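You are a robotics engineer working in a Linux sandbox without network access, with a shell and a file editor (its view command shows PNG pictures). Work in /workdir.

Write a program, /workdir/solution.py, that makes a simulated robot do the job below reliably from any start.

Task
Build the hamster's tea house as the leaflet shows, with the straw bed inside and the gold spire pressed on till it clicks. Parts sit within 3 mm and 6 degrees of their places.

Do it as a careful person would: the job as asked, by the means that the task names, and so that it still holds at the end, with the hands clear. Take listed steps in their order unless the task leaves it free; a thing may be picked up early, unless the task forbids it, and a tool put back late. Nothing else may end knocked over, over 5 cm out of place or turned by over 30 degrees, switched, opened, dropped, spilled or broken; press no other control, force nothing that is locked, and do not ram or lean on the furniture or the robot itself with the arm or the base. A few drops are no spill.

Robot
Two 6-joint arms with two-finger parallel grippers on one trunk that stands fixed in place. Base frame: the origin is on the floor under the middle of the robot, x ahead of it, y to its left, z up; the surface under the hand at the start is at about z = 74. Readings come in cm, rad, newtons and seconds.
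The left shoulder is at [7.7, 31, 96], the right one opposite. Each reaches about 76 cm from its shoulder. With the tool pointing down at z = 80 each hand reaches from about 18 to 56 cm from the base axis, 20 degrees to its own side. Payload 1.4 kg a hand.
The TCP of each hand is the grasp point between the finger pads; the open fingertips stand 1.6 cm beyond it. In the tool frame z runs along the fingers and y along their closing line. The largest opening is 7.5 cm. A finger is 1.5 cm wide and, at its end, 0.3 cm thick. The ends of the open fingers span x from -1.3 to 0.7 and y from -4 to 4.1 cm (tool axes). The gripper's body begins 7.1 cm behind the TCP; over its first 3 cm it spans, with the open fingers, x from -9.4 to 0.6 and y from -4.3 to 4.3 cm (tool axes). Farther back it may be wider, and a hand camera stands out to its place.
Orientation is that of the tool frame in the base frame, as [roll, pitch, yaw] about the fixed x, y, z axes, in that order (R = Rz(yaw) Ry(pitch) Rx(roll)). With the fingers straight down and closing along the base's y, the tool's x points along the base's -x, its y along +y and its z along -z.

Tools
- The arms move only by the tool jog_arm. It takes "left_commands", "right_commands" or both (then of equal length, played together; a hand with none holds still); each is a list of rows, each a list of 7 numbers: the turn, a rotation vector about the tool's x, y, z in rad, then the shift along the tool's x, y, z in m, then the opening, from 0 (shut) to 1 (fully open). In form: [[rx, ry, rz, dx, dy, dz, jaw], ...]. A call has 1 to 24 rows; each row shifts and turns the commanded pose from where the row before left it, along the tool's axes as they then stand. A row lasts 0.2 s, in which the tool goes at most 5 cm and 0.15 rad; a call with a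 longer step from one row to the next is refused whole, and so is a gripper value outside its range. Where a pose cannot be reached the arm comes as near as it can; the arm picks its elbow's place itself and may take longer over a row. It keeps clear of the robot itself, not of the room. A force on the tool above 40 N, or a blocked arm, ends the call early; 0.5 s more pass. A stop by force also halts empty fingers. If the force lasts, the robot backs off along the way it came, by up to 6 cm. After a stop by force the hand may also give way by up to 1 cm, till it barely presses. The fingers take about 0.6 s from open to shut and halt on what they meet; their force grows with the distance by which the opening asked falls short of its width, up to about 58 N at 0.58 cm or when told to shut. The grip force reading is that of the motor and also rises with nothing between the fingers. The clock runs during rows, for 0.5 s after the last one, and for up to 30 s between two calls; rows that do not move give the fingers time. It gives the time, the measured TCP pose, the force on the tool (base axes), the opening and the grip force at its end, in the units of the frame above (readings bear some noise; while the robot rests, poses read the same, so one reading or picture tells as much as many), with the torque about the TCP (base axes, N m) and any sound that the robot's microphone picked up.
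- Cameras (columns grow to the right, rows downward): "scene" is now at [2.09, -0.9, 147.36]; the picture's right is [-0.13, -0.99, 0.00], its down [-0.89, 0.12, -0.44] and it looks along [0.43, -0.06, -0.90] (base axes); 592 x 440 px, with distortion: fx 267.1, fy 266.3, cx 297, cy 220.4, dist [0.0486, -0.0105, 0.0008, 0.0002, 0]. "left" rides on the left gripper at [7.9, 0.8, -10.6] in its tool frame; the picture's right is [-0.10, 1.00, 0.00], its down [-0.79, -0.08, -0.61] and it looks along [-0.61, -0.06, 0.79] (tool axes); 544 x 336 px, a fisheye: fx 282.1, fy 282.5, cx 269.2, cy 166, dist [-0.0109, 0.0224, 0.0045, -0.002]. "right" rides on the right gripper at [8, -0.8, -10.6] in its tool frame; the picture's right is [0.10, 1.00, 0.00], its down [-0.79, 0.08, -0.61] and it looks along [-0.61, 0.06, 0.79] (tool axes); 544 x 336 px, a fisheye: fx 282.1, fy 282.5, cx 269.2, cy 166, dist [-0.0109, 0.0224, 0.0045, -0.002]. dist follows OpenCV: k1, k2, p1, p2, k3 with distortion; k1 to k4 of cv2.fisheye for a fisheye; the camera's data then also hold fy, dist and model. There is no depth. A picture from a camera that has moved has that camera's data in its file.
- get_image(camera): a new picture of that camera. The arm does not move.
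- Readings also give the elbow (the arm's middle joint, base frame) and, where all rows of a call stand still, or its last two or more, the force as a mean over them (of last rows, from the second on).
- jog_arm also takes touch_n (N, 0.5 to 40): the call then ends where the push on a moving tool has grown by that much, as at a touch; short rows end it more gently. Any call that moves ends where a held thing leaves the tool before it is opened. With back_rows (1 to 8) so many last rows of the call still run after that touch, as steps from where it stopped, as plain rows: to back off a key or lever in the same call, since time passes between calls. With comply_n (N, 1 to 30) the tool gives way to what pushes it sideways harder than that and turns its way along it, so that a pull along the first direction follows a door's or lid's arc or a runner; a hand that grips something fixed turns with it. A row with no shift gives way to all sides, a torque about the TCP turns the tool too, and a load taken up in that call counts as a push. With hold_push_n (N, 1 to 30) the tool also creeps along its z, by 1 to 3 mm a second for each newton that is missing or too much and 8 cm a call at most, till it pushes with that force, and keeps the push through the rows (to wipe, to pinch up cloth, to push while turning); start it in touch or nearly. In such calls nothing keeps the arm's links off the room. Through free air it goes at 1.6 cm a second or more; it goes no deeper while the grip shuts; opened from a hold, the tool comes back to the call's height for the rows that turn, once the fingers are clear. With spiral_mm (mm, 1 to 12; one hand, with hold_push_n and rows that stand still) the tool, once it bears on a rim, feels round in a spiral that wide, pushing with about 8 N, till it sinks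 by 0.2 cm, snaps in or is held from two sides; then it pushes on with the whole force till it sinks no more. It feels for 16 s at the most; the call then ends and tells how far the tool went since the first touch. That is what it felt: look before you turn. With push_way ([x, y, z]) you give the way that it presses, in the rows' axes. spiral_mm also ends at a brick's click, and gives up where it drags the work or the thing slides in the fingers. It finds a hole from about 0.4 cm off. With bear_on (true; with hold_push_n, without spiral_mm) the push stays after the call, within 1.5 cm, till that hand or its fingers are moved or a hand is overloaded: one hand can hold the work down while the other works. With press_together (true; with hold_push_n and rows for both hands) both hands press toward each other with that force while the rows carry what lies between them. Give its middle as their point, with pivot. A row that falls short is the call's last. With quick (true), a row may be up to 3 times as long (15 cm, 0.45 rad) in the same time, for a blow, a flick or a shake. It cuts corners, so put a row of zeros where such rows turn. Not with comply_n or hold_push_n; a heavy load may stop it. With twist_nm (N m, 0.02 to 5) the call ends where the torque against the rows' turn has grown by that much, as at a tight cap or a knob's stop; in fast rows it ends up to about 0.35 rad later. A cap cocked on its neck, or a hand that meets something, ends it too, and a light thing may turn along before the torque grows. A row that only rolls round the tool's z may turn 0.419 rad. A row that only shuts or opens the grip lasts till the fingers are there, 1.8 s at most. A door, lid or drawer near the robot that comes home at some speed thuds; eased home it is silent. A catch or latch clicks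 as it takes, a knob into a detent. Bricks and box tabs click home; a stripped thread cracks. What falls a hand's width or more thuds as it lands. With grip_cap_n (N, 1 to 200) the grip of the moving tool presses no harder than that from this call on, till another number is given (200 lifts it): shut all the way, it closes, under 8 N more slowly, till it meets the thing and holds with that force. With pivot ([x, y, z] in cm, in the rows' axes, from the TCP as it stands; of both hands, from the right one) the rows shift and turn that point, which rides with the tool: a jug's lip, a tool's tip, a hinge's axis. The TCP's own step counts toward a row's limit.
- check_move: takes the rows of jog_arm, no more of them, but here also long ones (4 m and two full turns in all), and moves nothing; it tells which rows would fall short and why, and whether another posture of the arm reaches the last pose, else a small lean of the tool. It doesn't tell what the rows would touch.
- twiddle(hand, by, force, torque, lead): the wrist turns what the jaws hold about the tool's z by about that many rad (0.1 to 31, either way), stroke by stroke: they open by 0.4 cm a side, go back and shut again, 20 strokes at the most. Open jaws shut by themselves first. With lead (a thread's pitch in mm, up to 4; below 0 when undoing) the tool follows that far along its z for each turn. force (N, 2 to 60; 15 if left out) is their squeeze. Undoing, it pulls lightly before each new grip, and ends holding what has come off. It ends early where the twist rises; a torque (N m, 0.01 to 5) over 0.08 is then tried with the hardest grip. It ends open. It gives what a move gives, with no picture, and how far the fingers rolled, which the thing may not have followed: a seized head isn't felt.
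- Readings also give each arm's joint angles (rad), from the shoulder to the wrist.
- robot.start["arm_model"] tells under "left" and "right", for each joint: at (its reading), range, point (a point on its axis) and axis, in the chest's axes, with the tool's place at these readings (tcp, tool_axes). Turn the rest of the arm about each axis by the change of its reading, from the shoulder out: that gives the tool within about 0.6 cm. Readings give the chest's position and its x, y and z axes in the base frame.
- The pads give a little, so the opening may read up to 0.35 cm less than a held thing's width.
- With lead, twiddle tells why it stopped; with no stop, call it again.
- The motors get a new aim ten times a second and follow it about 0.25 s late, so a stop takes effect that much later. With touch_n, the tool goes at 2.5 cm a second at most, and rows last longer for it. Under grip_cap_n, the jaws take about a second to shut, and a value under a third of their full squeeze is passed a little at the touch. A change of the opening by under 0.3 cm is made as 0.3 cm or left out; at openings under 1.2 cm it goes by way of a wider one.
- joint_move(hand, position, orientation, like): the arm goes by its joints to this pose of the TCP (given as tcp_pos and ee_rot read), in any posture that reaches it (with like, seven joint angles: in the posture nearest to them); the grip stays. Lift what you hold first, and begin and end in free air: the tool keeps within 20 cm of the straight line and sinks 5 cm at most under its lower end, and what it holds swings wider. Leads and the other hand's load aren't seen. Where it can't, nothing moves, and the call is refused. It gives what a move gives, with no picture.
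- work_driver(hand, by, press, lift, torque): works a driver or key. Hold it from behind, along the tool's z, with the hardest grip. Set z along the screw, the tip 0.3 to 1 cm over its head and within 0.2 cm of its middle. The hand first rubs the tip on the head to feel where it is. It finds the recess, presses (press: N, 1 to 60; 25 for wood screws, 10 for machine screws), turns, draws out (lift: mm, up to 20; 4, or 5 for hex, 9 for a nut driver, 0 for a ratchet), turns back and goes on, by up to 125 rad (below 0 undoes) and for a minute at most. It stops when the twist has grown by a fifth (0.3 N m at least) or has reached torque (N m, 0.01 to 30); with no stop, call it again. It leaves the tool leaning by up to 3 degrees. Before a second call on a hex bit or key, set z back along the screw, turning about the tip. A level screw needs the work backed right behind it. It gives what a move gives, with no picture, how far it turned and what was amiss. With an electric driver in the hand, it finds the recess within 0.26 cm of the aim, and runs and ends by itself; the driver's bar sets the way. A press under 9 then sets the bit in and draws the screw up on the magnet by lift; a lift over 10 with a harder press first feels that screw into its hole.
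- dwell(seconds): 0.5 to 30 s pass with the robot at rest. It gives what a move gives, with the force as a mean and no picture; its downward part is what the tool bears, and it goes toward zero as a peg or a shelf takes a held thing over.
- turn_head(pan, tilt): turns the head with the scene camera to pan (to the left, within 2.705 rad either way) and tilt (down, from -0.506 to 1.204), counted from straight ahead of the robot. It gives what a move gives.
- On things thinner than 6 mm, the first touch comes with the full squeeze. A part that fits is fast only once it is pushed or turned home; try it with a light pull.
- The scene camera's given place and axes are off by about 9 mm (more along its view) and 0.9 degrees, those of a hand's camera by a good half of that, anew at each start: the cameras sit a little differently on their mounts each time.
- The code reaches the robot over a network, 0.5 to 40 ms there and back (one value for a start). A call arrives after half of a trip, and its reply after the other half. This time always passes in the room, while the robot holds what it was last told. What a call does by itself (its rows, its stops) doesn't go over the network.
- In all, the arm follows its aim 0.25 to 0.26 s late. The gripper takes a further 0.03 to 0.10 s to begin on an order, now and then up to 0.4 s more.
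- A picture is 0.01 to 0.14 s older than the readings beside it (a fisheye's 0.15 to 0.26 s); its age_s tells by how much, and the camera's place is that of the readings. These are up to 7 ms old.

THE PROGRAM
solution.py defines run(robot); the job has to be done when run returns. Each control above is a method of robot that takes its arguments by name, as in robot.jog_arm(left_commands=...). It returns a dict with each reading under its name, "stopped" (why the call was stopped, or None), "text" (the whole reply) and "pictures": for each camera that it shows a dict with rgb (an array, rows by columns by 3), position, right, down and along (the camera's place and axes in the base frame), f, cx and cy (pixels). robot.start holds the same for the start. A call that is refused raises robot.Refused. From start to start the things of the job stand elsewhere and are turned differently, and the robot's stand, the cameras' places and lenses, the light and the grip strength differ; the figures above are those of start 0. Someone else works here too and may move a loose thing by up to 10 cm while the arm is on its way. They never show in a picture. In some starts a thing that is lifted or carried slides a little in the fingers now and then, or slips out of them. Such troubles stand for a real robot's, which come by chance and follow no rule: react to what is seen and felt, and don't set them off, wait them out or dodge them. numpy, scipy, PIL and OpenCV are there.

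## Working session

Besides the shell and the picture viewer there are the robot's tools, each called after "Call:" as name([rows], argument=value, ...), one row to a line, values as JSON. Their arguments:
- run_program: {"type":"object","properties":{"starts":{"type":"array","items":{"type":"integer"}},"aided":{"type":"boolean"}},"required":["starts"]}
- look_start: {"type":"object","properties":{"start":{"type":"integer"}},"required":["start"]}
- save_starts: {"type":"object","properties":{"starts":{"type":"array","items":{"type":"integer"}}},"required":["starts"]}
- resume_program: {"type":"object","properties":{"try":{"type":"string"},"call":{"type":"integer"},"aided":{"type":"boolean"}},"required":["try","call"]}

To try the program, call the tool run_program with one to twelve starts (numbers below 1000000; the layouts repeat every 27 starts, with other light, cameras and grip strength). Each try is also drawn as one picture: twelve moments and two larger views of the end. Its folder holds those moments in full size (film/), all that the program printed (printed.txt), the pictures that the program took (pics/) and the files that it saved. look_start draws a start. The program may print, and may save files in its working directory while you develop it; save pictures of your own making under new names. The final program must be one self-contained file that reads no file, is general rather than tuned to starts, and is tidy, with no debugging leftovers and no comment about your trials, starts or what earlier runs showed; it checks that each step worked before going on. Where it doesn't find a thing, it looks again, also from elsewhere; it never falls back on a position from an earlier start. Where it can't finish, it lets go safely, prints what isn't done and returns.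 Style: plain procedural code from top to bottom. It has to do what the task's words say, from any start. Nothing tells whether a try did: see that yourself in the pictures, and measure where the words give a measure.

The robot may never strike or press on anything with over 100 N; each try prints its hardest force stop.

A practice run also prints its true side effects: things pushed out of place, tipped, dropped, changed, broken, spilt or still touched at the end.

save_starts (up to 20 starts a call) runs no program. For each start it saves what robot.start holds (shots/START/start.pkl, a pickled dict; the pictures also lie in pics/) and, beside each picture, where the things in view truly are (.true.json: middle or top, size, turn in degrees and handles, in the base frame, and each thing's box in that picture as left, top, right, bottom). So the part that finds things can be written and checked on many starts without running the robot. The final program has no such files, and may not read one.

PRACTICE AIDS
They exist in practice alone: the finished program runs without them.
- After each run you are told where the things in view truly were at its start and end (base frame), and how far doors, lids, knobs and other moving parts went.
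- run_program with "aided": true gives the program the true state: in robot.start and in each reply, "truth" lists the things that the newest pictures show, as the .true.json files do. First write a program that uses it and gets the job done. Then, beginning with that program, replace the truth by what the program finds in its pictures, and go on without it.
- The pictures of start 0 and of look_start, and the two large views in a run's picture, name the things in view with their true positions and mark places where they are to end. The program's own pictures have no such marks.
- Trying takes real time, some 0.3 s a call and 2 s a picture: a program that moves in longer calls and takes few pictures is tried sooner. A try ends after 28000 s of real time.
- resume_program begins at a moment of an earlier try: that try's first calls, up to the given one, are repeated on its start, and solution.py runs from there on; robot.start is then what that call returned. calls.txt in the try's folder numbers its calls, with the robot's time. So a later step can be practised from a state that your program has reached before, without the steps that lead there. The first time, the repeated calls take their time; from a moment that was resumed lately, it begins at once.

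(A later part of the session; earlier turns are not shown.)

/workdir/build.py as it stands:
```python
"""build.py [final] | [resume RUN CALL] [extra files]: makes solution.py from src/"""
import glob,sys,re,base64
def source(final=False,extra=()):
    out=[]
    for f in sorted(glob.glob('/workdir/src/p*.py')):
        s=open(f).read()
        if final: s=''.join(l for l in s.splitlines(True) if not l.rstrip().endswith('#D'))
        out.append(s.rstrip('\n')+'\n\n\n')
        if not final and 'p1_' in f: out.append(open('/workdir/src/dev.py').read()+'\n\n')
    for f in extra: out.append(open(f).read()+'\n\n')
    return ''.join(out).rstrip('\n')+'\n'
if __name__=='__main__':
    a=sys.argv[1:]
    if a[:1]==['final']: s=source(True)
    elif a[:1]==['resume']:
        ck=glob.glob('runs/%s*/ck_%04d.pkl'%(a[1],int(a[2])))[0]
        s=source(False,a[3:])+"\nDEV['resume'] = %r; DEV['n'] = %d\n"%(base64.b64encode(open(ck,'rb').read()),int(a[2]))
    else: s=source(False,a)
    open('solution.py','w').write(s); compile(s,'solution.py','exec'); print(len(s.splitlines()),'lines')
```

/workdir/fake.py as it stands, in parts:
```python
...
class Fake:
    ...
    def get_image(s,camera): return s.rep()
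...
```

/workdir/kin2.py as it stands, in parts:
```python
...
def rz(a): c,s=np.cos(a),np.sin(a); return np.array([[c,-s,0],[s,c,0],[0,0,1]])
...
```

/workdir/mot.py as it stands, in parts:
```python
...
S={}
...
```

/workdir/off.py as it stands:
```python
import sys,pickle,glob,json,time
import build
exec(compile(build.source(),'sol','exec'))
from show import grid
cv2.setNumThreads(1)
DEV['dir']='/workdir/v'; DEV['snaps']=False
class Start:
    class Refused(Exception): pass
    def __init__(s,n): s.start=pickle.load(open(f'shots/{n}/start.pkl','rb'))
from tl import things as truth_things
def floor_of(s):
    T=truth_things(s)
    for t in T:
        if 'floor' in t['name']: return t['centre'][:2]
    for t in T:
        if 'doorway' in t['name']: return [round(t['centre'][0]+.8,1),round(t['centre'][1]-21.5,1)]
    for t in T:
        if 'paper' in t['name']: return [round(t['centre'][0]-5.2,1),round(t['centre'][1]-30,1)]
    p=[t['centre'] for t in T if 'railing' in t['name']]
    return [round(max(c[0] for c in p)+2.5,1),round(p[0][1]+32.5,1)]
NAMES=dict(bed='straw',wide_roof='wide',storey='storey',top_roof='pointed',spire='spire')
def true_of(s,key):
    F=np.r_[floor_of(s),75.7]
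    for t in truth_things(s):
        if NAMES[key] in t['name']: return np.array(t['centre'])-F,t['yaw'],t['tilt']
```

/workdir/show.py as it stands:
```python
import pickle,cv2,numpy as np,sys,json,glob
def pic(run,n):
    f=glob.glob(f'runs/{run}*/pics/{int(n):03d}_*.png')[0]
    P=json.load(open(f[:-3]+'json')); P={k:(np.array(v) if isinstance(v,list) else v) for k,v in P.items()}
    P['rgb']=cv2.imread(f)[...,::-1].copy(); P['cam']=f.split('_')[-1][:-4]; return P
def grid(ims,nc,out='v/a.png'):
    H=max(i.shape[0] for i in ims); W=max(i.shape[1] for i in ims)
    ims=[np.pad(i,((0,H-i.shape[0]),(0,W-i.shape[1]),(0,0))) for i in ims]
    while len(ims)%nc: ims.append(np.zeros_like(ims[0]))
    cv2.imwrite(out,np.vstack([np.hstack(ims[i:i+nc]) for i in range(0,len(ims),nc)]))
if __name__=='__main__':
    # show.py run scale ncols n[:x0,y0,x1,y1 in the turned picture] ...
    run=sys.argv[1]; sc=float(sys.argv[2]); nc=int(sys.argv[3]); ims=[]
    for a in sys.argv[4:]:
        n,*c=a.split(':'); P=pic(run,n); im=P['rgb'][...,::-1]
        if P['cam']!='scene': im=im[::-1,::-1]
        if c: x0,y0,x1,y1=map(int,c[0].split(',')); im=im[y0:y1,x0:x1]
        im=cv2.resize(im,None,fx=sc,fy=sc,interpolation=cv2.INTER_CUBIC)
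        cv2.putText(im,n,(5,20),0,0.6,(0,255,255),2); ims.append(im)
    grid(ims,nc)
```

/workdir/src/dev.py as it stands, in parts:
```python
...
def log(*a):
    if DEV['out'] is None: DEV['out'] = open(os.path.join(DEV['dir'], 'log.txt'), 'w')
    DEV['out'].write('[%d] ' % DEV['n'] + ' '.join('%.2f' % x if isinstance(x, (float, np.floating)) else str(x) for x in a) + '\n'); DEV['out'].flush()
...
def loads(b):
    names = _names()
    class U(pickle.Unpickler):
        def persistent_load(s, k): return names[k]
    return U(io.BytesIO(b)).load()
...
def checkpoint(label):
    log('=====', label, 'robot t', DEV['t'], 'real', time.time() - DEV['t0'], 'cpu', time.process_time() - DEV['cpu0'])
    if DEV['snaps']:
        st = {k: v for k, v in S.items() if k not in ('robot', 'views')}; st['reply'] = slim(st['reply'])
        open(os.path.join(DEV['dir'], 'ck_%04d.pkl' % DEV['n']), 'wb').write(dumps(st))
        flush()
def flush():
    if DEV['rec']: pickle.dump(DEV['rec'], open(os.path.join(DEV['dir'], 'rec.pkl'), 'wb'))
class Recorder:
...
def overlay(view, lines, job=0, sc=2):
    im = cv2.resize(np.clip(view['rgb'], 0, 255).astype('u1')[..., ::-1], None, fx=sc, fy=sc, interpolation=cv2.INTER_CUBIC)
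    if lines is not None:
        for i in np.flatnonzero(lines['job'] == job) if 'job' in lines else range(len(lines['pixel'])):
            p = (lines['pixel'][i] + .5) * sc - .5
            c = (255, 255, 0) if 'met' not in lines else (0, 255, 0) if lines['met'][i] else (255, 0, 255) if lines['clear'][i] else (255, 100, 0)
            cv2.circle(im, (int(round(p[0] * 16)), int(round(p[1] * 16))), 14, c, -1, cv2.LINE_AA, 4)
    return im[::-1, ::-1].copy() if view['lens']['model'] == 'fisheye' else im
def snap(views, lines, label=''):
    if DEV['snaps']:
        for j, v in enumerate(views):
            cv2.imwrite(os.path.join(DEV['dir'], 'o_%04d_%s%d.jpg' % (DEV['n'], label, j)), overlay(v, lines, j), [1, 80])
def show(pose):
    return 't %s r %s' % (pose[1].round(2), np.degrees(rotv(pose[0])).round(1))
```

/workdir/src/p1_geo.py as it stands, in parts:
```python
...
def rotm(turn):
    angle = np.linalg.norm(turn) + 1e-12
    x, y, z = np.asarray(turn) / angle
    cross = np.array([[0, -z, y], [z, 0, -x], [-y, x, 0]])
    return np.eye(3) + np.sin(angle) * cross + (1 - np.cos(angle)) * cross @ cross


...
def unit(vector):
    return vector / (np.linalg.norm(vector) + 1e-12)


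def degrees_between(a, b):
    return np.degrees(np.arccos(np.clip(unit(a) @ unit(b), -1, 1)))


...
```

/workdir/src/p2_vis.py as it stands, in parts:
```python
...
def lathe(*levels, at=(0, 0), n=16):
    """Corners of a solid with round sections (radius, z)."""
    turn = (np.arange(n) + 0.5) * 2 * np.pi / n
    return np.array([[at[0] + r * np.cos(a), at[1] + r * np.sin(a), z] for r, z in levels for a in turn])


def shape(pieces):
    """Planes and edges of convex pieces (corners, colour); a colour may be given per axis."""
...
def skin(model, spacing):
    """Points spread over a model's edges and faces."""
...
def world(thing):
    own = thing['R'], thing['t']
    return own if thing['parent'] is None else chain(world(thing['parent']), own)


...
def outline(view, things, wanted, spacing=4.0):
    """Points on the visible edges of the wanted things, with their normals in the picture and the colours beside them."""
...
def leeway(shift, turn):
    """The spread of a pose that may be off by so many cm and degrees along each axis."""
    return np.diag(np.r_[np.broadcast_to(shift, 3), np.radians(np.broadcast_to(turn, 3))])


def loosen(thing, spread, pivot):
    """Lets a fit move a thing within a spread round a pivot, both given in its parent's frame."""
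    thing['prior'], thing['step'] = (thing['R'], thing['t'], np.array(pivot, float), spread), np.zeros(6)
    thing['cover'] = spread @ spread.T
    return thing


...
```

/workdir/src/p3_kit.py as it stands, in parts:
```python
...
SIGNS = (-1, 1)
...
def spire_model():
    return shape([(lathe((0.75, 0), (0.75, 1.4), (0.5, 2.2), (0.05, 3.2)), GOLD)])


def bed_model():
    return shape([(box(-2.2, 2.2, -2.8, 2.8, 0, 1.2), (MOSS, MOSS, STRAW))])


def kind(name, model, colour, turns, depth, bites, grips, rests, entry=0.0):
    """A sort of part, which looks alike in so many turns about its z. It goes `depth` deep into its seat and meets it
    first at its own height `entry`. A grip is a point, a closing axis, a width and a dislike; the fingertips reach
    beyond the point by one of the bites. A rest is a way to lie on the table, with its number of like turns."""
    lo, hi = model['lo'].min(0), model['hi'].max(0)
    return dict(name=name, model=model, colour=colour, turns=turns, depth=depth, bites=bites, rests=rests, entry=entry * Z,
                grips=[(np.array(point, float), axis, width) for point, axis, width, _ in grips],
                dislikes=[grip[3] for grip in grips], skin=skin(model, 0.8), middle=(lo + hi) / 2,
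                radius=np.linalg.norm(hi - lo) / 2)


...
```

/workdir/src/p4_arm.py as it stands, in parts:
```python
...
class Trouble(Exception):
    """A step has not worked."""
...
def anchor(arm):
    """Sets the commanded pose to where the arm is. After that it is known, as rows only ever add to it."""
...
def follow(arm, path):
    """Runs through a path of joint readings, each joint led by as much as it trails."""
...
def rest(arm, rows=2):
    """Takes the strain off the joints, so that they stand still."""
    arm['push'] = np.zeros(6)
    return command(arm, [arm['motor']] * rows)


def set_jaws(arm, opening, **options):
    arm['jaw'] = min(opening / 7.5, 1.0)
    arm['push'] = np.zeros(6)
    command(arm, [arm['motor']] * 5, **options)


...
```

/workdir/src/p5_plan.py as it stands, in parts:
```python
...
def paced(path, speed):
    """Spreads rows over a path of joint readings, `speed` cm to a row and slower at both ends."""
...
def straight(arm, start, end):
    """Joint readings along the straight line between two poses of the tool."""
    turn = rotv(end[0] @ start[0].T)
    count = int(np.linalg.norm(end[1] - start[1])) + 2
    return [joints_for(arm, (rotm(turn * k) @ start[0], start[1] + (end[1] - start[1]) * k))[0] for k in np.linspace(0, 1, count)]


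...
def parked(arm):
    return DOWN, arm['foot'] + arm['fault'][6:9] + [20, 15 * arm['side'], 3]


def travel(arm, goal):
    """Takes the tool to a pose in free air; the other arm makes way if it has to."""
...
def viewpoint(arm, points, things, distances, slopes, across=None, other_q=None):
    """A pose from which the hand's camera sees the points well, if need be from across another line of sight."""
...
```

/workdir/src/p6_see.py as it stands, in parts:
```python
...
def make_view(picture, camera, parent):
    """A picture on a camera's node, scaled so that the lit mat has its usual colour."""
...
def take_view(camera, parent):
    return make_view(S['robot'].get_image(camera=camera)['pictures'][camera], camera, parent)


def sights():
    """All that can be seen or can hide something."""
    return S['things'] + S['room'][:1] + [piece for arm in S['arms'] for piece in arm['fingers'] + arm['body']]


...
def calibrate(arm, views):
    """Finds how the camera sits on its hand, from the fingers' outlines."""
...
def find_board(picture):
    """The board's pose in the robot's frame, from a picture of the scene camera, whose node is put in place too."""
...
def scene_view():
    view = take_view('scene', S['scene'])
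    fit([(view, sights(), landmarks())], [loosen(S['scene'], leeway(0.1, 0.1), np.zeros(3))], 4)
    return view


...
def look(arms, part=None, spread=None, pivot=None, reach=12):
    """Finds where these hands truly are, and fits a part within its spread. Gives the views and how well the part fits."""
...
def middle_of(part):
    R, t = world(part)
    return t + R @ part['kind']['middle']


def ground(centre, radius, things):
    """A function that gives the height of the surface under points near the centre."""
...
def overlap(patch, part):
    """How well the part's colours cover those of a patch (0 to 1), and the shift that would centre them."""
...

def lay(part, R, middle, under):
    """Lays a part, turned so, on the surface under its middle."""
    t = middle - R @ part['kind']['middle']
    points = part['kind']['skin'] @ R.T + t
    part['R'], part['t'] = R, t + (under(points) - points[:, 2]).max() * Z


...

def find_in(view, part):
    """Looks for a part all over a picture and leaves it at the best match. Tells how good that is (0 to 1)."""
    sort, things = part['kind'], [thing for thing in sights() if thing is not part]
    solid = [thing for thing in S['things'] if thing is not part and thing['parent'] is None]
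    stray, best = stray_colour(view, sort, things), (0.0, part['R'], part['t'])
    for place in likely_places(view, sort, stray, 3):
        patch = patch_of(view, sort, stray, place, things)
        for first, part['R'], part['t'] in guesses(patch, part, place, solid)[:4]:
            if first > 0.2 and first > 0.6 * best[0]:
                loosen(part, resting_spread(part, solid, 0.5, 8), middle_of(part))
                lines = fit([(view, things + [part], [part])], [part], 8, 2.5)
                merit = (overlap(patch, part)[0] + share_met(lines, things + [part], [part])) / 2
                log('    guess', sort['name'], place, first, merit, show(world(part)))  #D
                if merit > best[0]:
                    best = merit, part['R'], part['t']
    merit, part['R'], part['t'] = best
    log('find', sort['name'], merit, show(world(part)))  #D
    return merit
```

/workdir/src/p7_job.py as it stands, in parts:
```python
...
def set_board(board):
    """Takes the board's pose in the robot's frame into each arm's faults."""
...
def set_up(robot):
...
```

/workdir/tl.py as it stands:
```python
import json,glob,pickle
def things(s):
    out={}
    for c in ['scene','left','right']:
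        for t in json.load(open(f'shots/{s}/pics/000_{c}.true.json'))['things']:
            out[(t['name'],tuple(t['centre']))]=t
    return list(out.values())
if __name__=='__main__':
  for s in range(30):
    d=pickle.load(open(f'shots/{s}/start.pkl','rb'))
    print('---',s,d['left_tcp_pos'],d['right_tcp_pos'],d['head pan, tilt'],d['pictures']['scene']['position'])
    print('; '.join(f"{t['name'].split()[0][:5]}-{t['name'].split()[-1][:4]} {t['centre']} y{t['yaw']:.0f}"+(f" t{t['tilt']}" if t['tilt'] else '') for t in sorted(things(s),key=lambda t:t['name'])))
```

```bash
cd /workdir && cat >> src/p7_job.py <<'E'


def park(arm):
    travel(arm, parked(arm))


def survey():
    """Finds the board, tells the hands where they are, and notes where the loose parts lie."""
    first = [make_view(S['robot'].start['pictures'][arm['name']], arm['name'], arm['eye']) for arm in S['arms']]
    for arm in S['arms']:
        anchor(arm)
        set_jaws(arm, 7.5)
        if not follow(arm, paced(straight(arm, world(arm['tool']), parked(arm)), 3.5)):
            raise Trouble('the %s arm was stopped' % arm['name'])
    for pan, tilt in ((0, 1.05), (0.3, 0.9), (-0.3, 0.9), (0, 0.7)):
        S['robot'].turn_head(pan=pan, tilt=tilt)
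        S['robot'].dwell(seconds=0.5)
        board = find_board(S['robot'].get_image(camera='scene')['pictures']['scene'])
        if board is not None:
            break
    else:
        raise Trouble('the mat with the kit is not to be seen')
    set_board(board)
    view = scene_view()
    for name in ('wide_roof', 'top_roof', 'storey', 'bed', 'spire'):
        spot(view, S['parts'][name][0])
    snap([view], outline(view, sights(), S['things'], 3), 'scene')  #D
    for arm, start_view in zip(S['arms'], first):
        travel(arm, viewpoint(arm, np.array([[0, 4 * arm['side'], DECK]]), [], (32, 35), (70, 60, 50)))
        rest(arm, 3)
        calibrate(arm, [start_view, take_view(arm['name'], arm['eye'])])
        if look([arm])[0][0]['share'] < 0.3:
            raise Trouble('the %s hand does not recognise the board' % arm['name'])
        park(arm)


def spot(view, part):
    """Takes a part's place from a picture, if it shows there."""
    before = part['R'], part['t']
    if find_in(view, part) > 0.4:
        return True
    part['R'], part['t'] = before
    return False


def run(robot):
    robot = Recorder(robot)  #D
    cv2.setNumThreads(1)
    set_up(robot)
    survey()
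E
cat > x1.py <<'E'
def run(robot):
    robot = Recorder(robot); cv2.setNumThreads(1)
    try:
        set_up(robot); survey(); checkpoint('surveyed')
        F = -S['arms'][0]['fault'][6:9]
        T = robot.start['truth']
        for name in ('wide_roof', 'top_roof', 'storey', 'bed', 'spire'):
            p = S['parts'][name][0]
            if p['t'][2] < -20: continue
            c = middle_of(p); arm = S['arms'][int(c[1] < 2)]
            pose = viewpoint(arm, c[None], [], (21, 25, 30), (65, 55, 45))
            if pose is None: log('no viewpoint', name); continue
            travel(arm, pose)
            views, _ = look([arm]); checkpoint('looked ' + name)
            find_in(views[0], p); snap(views, outline(views[0], sights(), [p], 3), 'f')
    except Exception: log(traceback.format_exc()); print(traceback.format_exc()[-600:])
    checkpoint('end'); flush()
E
python3 build.py x1.py
```

```text
1412 lines
```

Call:
run_program(starts=[0], aided=true)

```text
start 0: the program ran to its end; ended at 64 s after 34 calls; force stops 0; side effects: none; picture: runs/011_start0/film.png
truly, at the start (base frame, cm): straw bed block middle [24.9, 9.9, 76.3], turned -11.0 degrees; grooved corner post middle [49.1, 14.0, 80.3], turned -90.0 degrees; grooved corner post middle [49.1, 19.8, 80.3], turned -90.0 degrees; grooved corner post middle [49.1, 25.6, 80.3], turned -90.0 degrees; grooved corner post middle [49.1, 31.4, 80.3], turned -90.0 degrees; paper-paned wall middle [42.5, 26.0, 79.2], turned -90.0 degrees; round-window wall middle [29.1, 18.5, 79.2], turned -90.0 degrees; round-window wall middle [29.1, 29.5, 79.2], turned -90.0 degrees; doorway wall middle [36.5, 17.5, 79.2], turned -90.0 degrees; wide lower roof middle [43.5, -24.0, 77.1],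 turned -90.0 degrees; red upper storey middle [24.6, -42.0, 77.5], turned 163.0 degrees; pointed top roof middle [26.8, -19.9, 78.2], turned 111.0 degrees; veranda railing middle [34.8, -36.5, 77.5], turned -90.0 degrees; veranda railing middle [29.3, -36.5, 77.5], turned -90.0 degrees; gold roof spire middle [51.9, -37.3, 76.4], turned -98.0 degrees; tea house floor middle [37.3, -4.0, 76.4], turned -90.0 degrees
truly, at the end (base frame, cm): straw bed block middle [24.9, 9.9, 76.3], turned -11.0 degrees; grooved corner post middle [49.1, 14.0, 80.3], turned -90.0 degrees; grooved corner post middle [49.1, 19.8, 80.3], turned -90.0 degrees; grooved corner post middle [49.1, 25.6, 80.3], turned -90.0 degrees; grooved corner post middle [49.1, 31.4, 80.3], turned -90.0 degrees; paper-paned wall middle [42.5, 26.0, 79.2], turned -90.0 degrees; round-window wall middle [29.1, 18.5, 79.2], turned -90.0 degrees; round-window wall middle [29.1, 29.5, 79.2], turned -90.0 degrees; doorway wall middle [36.5, 17.5, 79.2], turned -90.0 degrees; wide lower roof middle [43.5, -24.0, 77.1], turned -90.0 degrees; red upper storey middle [24.6, -42.0, 77.5], turned 163.0 degrees; pointed top roof middle [26.8, -19.9, 78.2], turned 111.0 degrees; veranda railing middle [34.8, -36.5, 77.5], turned -90.0 degrees; veranda railing middle [29.3, -36.5, 77.5], turned -90.0 degrees; gold roof spire middle [51.9, -37.3, 76.4], turned -98.0 degrees; tea house floor middle [37.3, -4.0, 76.4], turned -90.0 degrees
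```

```bash
cd /workdir && ls runs/011_start0 runs/011_start0/pics; cat runs/011_start0/printed.txt; grep -v guess runs/011_start0/log.txt | cut -c1-220; head -12 runs/011_start0/calls.txt | cut -c1-200
```

```text
runs/011_start0:
calls.txt
ck_0022.pkl
ck_0025.pkl
ck_0028.pkl
ck_0031.pkl
ck_0034.pkl
film
film.png
log.txt
o_0010_scene0.jpg
o_0013_mount0.jpg
o_0013_mount1.jpg
o_0015_0.jpg
o_0019_mount0.jpg
o_0019_mount1.jpg
o_0021_0.jpg
o_0025_0.jpg
o_0025_f0.jpg
o_0028_0.jpg
o_0028_f0.jpg
o_0031_0.jpg
o_0031_f0.jpg
o_0034_0.jpg
o_0034_f0.jpg
pics
printed.txt
rec.pkl
solution.py

runs/011_start0/pics:
000_left.json
000_left.png
000_right.json
000_right.png
000_scene.json
000_scene.png
011_scene.json
011_scene.png
012_scene.json
012_scene.png
016_left.json
016_left.png
018_left.json
018_left.png
024_right.json
024_right.png
026_right.json
026_right.png
031_right.json
031_right.png
035_right.json
035_right.png
039_right.json
039_right.png
043_left.json
043_left.png
[3] left follow 3 dq [-2.  1.  1.  8.  2. -5.] t [-19.18  44.91  23.29]
[6] right follow 11 dq [ 3.  9.  3.  1. -9.  3.] t [-19.08 -45.05  23.06]
[9]     camera 1 8 0.77 366 [-0.38  0.39  0.82  0.11  0.26  0.38]
[9] board 0.52 0.77 t [38.  -3.5 75.7] r [0. 0. 0.]
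[10] find wide roof 0.80 t [  6.2  -19.91   0.01] r [-0.2 -0.1  0.4]
[10] find pointed roof 0.80 t [-10.54 -15.96   0.2 ] r [ 0.9 -2.4 21.2]
[10] find storey 0.85 t [-12.7  -38.07  -0.11] r [  0.4  -0.2 -16.7]
[10] find bed 0.76 t [-12.44  13.77   1.05] r [-12.5 -21.4  75.1]
[10] find spire 0.32 t [ 14.26 -32.06   1.86] r [ 34.8 132.9 -46.7]
[11] left follow 17 dq [-1. -2.  7. -8. -7.  4.] t [-4.57  8.82 19.35]
[13] mount left 0.86 [ 0.47  0.19 -0.31 -0.01 -0.    0.01]
[15]     camera 1 50 0.87 479 [ 0.59  0.57 -0.09  1.81 -0.07  0.16]
[15] look [('left', np.float64(0.87), array([ 1.29,  1.31, -0.19,  5.04,  0.48,  1.11]))]
[16] left follow 16 dq [-2. -3. -2. 10.  1. -6.] t [-11.42  48.13  24.28]
[17] right follow 15 dq [  4.  -6.   6.   1.  18. -13.] t [-2.62 -6.49 20.39]
[19] mount right 0.80 [ 0.41 -0.22 -0.66  0.   -0.   -0.01]
[21]     camera 1 50 0.84 339 [ 0.26  0.05 -0.02 -0.19  0.07 -0.49]
[21] look [('right', np.float64(0.84), array([ 0.54,  0.05,  0.  , -0.24, -0.11, -1.58]))]
[22] right follow 15 dq [ -2.   1.   1.  -6. -15.   7.] t [-11.58 -41.37  23.37]
[22] ===== surveyed robot t 38.60 real 27.46 cpu 6.78
[23] right follow 13 dq [-1. -5.  5. -7.  7.  1.] t [  6.07 -19.71   9.64]
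[25]     camera 1 15 0.82 379 [ 0.05  0.21  0.67  0.99 -0.05 -0.17]
[25] look [('right', np.float64(0.82), array([ 0.02,  0.09,  0.13,  0.3 , -0.15, -0.04]))]
[25] ===== looked wide_roof robot t 43.30 real 30.69 cpu 7.34
[25] find wide roof 0.55 t [  6.94 -20.     0.  ] r [-0.  -0.2 -0.3]
[26] right follow 9 dq [-1. -2.  0.  5. -5. -5.] t [-10.88 -16.07  10.95]
[28]     camera 1 14 0.83 353 [-0.47 -0.14  0.23 -0.96 -0.71  0.23]
[28] look [('right', np.float64(0.83), array([-0.1 , -0.09,  0.04, -0.34,  0.01,  0.1 ]))]
[28] ===== looked top_roof robot t 50.20 real 37.54 cpu 10.54
[28] find pointed roof 0.82 t [-10.46 -15.87  -0.05] r [-0.3 -0.1 21.1]
[29] right follow 13 dq [ 7. -8. -1.  3.  0. -1.] t [-12.62 -37.76  10.01]
[31]     camera 1 11 0.75 131 [ 0.48  1.35  0.68  1.18 -0.88 -0.12]
[31] look [('right', np.float64(0.75), array([ 0.1 ,  0.32,  0.09,  0.54, -0.37,  0.06]))]
[31] ===== looked storey robot t 56.60 real 42.50 cpu 11.87
[31] find storey 0.93 t [-12.76 -38.03   0.18] r [-0.1  0.7 73. ]
[32] left follow 16 dq [ 7.  6.  4. -3. -8. -8.] t [-12.87  13.72   9.88]
[34]     camera 1 14 0.79 440 [ 1.46  1.4  -0.99  0.21  1.11 -0.18]
[34] look [('left', np.float64(0.79), array([ 0.46,  0.36, -0.35,  0.44,  0.32,  0.08]))]
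[34] ===== looked bed robot t 63.90 real 48.73 cpu 14.24
[34] find bed 0.87 t [-12.2   14.11  -0.2 ] r [  6.9 -24.1  82.6]
[34] ===== end robot t 63.90 real 49.28 cpu 14.79
1 0.8 s joint_move
2 2.3 s jog_arm
3 3.8 s jog_arm
4 4.5 s joint_move
5 6.0 s jog_arm
6 9.2 s jog_arm
7 10.3 s turn_head
8 11.3 s dwell
9 11.3 s get_image
10 11.7 s get_image
11 20.6 s jog_arm
12 21.8 s jog_arm
```

```bash
cd /workdir && cat > ov.py <<'E'
# ov.py RUN scale ncols name[:x0,y0,x1,y1] ...   (names are prefixes after o_; coordinates in the 2x overlay)
import sys,glob,cv2
from show import grid
run=sys.argv[1]; sc=float(sys.argv[2]); ims=[]
for a in sys.argv[4:]:
    n,*c=a.split(':'); num,*rest=n.split('_')
    d=run if '/' in run else glob.glob(f'runs/{run}*')[0]
    for f in sorted(glob.glob(f"{d}/o_{int(num):04d}_{'_'.join(rest)}*.jpg")):
        im=cv2.imread(f)
        if c: x0,y0,x1,y1=map(int,c[0].split(',')); im=im[y0:y1,x0:x1]
        im=cv2.resize(im,None,fx=sc,fy=sc,interpolation=cv2.INTER_AREA if sc<1 else cv2.INTER_CUBIC)
        cv2.putText(im,f.split('o_')[-1][:-4],(5,20),0,0.6,(0,255,255),2); ims.append(im)
grid(ims,int(sys.argv[3]))
E
python3 ov.py 011 0.7 2 10:200,250,1100,650 13_mount1 15 25_f 28_f 34_f
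```

```text
(no output)
```

View /workdir/v/a.png

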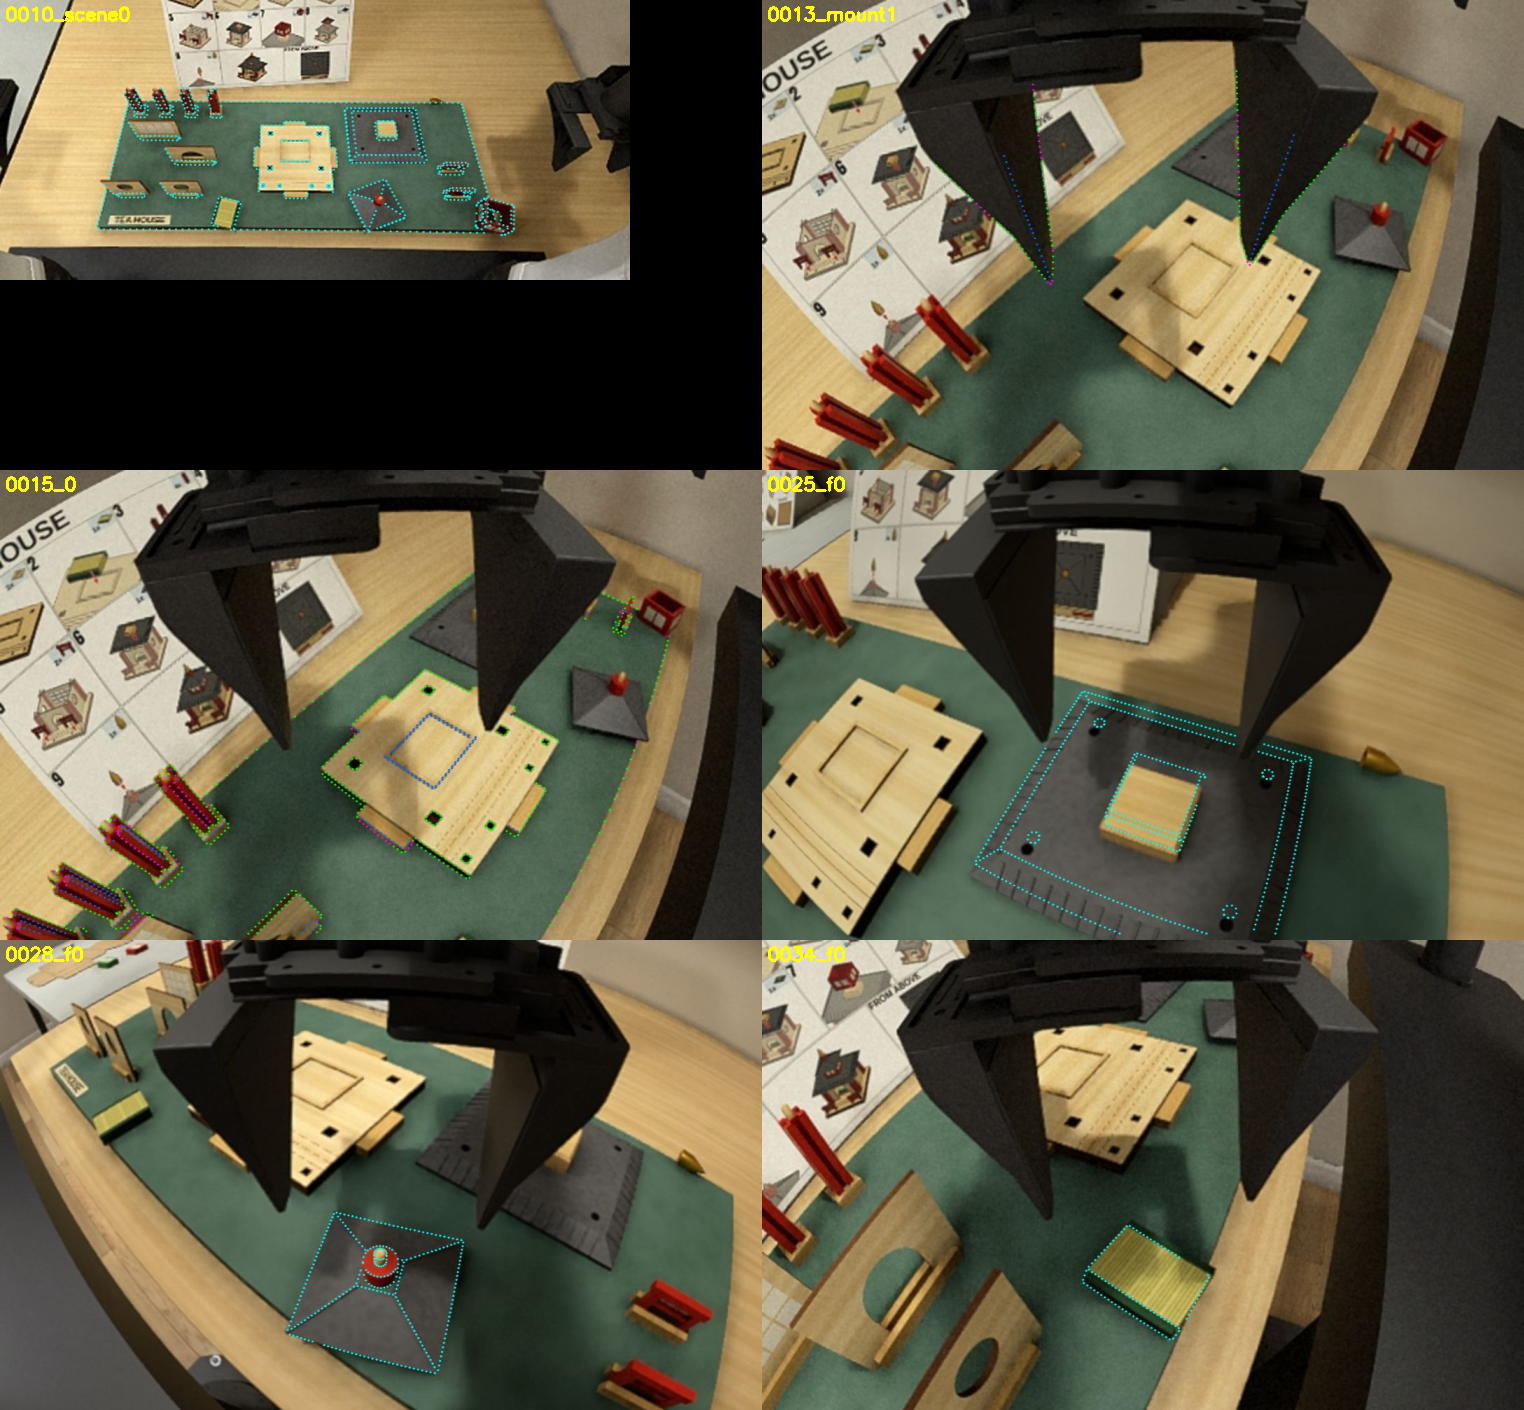

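```bash
cd /workdir && python3 - <<'E'
from show import *
ims=[]
for run,n,c in [('011',43,(220,185,340,305)),('007',26,(60,120,160,220)),('007',96,(255,160,335,240)),('007',91,(245,140,325,220)),('011',31,(405,170,485,250)),('007',76,(10,135,90,215))]:
    P=pic(run,n); im=P['rgb'][::-1,::-1,::-1][c[1]:c[3],c[0]:c[2]]; ims.append(cv2.resize(np.clip(im*1.5,0,255).astype('u1'),(480,480),interpolation=cv2.INTER_CUBIC))
grid(ims,3)
E
grep -h -A8 '"gold roof spire"\|"straw bed' shots/0/pics/000_scene.true.json | tr -d ' \n' | cut -c1-700; python3 -c "
from tl import things
for t in things(0): print(t['name'],t['size'])" | sort | uniq
```

```text
{"time_s":0.0,"things":[{"name":"strawbedblock","centre":[24.9,9.9,76.3],"size":[5.6,4.4,1.2],"yaw":-11.0,"tilt":0,"foot_top_z":[75.7,76.9],"box":[238,252,257,273]},{"name":"groovedcornerpost","centre":[49.1,14.0,80.3],"size":[1.8,1.8,9.2],"yaw":-90.0,"tilt":0,"foot_top_z":[75.7,84.9],"box":[222,173,234,192]},{"name":"groovedcornerpost","centre":[49.1,19.8,80.3],"size":[1.8,1.8,9.2],"yaw":-90.0,"tilt":0,"foot_top_z":[75.7,84.9],"box":[202,176,215,195]},{"name":"groovedcornerpost","centre":[49.1,25.6,80.3],"size":[1.8,1.8,9.2],"yaw":-90.0,"tilt":0,"foot_top_z":[75.7,84.9],"box":[181,178,196,196]},{"name":"groovedcornerpost","centre":[49.1,31.4,80.3],"size":[1.8,1.8,9.2],"yaw":-90.0,"tilt":0,"
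doorway wall [9.7, 0.4, 7.1]
gold roof spire [1.5, 1.5, 3.2]
grooved corner post [1.8, 1.8, 9.2]
paper-paned wall [9.7, 0.4, 7.1]
pointed top roof [8.4, 8.4, 5.1]
red upper storey [5.0, 5.0, 3.6]
round-window wall [7.3, 0.4, 7.1]
straw bed block [5.6, 4.4, 1.2]
tea house floor [15.2, 15.4, 1.5]
veranda railing [4.6, 0.6, 3.6]
wide lower roof [16.2, 13.8, 2.9]
```

View /workdir/v/a.png

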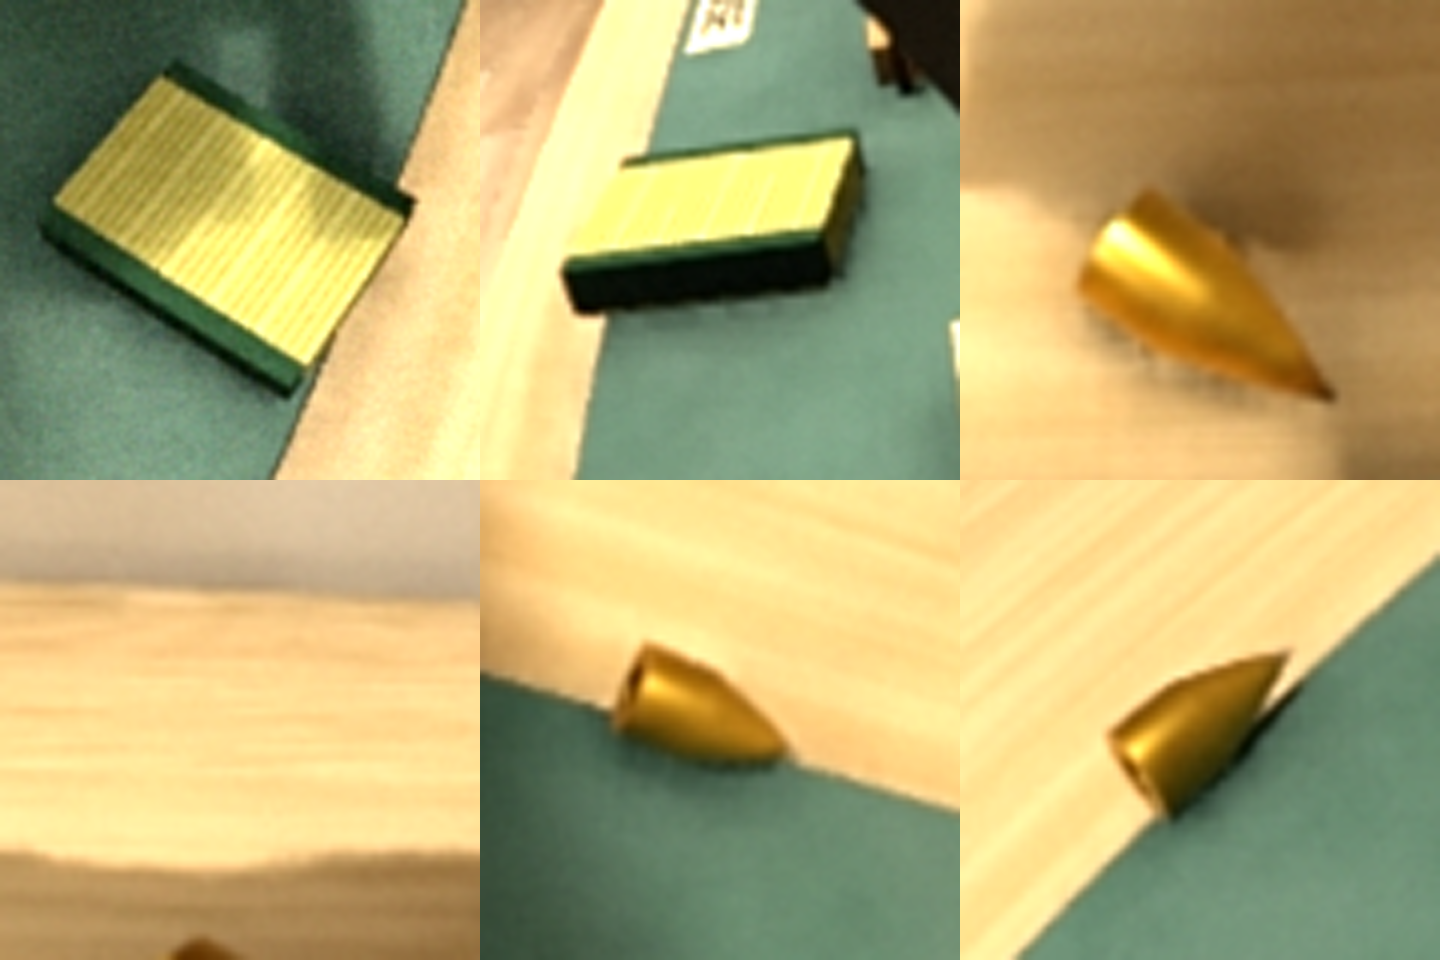

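```bash
cd /workdir && python3 - <<'E'
p='/workdir/src/p3_kit.py'; s=open(p).read()
s=s.replace("    return shape([(box(-2.2, 2.2, -2.8, 2.8, 0, 1.2), (MOSS, MOSS, STRAW))])",
"    return shape([(box(-1.8, 1.8, -2.8, 2.8, 0, 1.2), STRAW)] + [(box(1.8 * s, 2.2 * s, -2.8, 2.8, 0, 1.2), MOSS) for s in SIGNS])")
s=s.replace("(0.75, 0), (0.75, 1.4), (0.5, 2.2), (0.05, 3.2)","(0.75, 0), (0.75, 1.1), (0.46, 2.05), (0.04, 3.2)")
s=s.replace("skin=skin(model, 0.8), middle","skin=skin(model, 0.8), sole=skin(model, np.linalg.norm(hi - lo) / 28),\n                middle")
s=s.replace("(lo + hi) / 2,\n                radius=","(lo + hi) / 2, radius=")
open(p,'w').write(s)
p='/workdir/src/p6_see.py'; s=open(p).read()
a=s.index("def lay("); b=s.index("def find_in(")
s=s[:a]+'''def lay(part, R, middle, under, downhill):
    """Lays a part, turned so, on the surface under its middle; over a step it leans till it lies lowest."""
    sort, lowest = part['kind'], np.inf
    for lean in np.arange(0, 0.75 if downhill.any() else 0.01, 0.07):
        leaned = rotm(np.cross(Z, downhill) * lean) @ R
        points = (sort['sole'] - sort['middle']) @ leaned.T + middle
        rise = (under(points) - points[:, 2]).max()
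        if rise < lowest - 0.03:
            lowest, part['R'], part['t'] = rise, leaned, middle - leaned @ sort['middle'] + rise * Z


def resting_spread(part, shift, turn):
    """A part that lies level can only slide and swivel; one that leans over a step is less sure."""
    up = Z @ world(part)[0]
    level = min(abs(degrees_between(up, Z) - degrees_between(Z @ face, Z)) for face, _ in part['kind']['rests']) < 2.5
    return leeway((shift, shift, 0.04 if level else 0.2), (0.7, 0.7, turn) if level else (4, 4, turn))


def guesses(patch, part, place, things):
    """Ways for the part to rest near a place, the best match first."""
    sort, found = part['kind'], []
    under = ground(place, 2 * sort['radius'] + 1, things)
    ring = lathe((0.8 * sort['radius'], 0))
    slope = under(place + ring) @ ring
    downhill = -unit(slope) * (np.linalg.norm(slope) > sort['radius'])
    for face, turns in sort['rests']:
        for yaw in np.arange(0, 2 * np.pi / turns - 0.01, np.pi / 12):
            middle = place
            for _ in range(3):
                lay(part, rz(yaw) @ face, middle, under, downhill)
                match, shift = overlap(patch, part)
                found.append((match, part['R'], part['t']))
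                middle = middle + shift * min(1, 0.5 * sort['radius'] / (np.linalg.norm(shift) + 1e-6))
            found[-3:] = [max(found[-3:], key=lambda guess: guess[0])]
    return sorted(found, key=lambda guess: -guess[0])


'''+s[b:]
s=s.replace('''                loosen(part, resting_spread(part, solid, 0.5, 8), middle_of(part))
                lines = fit([(view, things + [part], [part])], [part], 8, 2.5)
''','''                loosen(part, resting_spread(part, 0.5, 8), middle_of(part))
                reach = int(np.clip(view['lens']['f'] / np.linalg.norm(place - patch['eye']), 6, 16))
                lines = fit([(view, things + [part], [part])], [part], reach, 2.5)
''')
open(p,'w').write(s)
E
cat >> off.py <<'E'
class Diverged(Exception): pass
def rundir(run): return glob.glob(f'/workdir/runs/{run}*')[0]
def load_rec(run):
    d=rundir(run); rec=pickle.load(open(d+'/rec.pkl','rb'))
    files=sorted(glob.glob(d+'/pics/*.png'),key=lambda f:int(f.split('/')[-1].split('_')[0]))
    first=[f for f in files if f.split('/')[-1].startswith('000_')]; rest_=[f for f in files if f not in first]; k=0
    for n,name,kw,r in rec:
        if isinstance(r,dict):
            for c,p in r['pictures'].items():
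                if name=='start': p['file']=([f for f in first if c in f.split('/')[-1]] or [None])[0]
                elif k<len(rest_):
                    while k<len(rest_)-1 and not (c in rest_[k].split('/')[-1] and np.allclose(json.load(open(rest_[k][:-3]+'json'))['position'],p['position'])): k+=1
                    p['file']=rest_[k]; k+=1
    return {n:(name,kw,r) for n,name,kw,r in rec}
def with_rgb(r):
    r=dict(r); r['pictures']={c:dict(p,rgb=cv2.imread(p['file'])[...,::-1].copy()) for c,p in r['pictures'].items() if p.get('file')}; return r
class Replay:
    class Refused(Exception): pass
    def __init__(s,run,n=0):
        s.rec=load_rec(run); s.start=with_rgb(s.rec[min(s.rec)][2]); DEV['n']=n
    def __getattr__(s,name):
        def call(**k):
            DEV['n']+=1
            if DEV['n'] not in s.rec or s.rec[DEV['n']][0]!=name: raise Diverged(DEV['n'],name)
            r=s.rec[DEV['n']][2]
            if isinstance(r,str): raise s.Refused(r)
            return with_rgb(r)
        return call
def restore(run,n):
    S.clear(); S.update(loads(open(rundir(run)+'/ck_%04d.pkl'%n,'rb').read())); S['robot']=Replay(run,n); return S['robot']
def view_at(n):
    """the picture of call n on the present state's camera"""
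    r=with_rgb(S['robot'].rec[n][2]); c,p=list(r['pictures'].items())[0]
    return make_view(p,c,S['scene'] if c=='scene' else S['arms'][c=='right']['eye'])
E
cat > t4.py <<'E'
from off import *
ims=[]
for n,k in ((25,'wide_roof'),(25,'spire'),(28,'spire'),(34,'bed'),(31,'storey'),(28,'top_roof')):
    restore('011',n); v=view_at(n); p=S['parts'][k][0]; t0=time.time(); m=find_in(v,p); print(k,round(m,2),middle_of(p),show(world(p)),true_of(0,k),round(time.time()-t0,1))
    ims.append(overlay(v,outline(v,sights(),[p],3),sc=1))
grid(ims,3)
E
python3 t4.py
```

```text
wide_roof 0.83 [  6.23 -19.99   1.43] t [  6.24 -19.99  -0.02] r [ -0.7  -0.  179.8] (array([  6.2, -20. ,   1.4]), -90.0, 0) 1.7
spire 0.83 [ 14.89 -33.48   0.57] t [ 14.61 -31.98   1.05] r [ 72.6  87.8 -53.1] (array([ 14.6, -33.3,   0.7]), -98.0, 90) 1.0
spire 0.8 [ 15.09 -33.45   0.57] t [ 14.4  -32.09   1.04] r [ 31.1 112.3 -63.8] (array([ 14.6, -33.3,   0.7]), -98.0, 90) 1.0
bed 0.74 [-12.38  13.83   0.57] t [-12.38  13.85  -0.03] r [ 0.8 -1.3 79.3] (array([-12.4,  13.9,   0.6]), -11.0, 0) 1.1
storey 0.92 [-12.72 -38.03   1.89] t [-12.73 -38.05   0.09] r [-0.2  0.7 73. ] (array([-12.7, -38. ,   1.8]), 163.0, 0) 2.0
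top_roof 0.83 [-10.48 -15.86   2.53] t [-10.47 -15.87  -0.02] r [-0.3 -0.1 21.1] (array([-10.5, -15.9,   2.5]), 111.0, 0) 1.0
```

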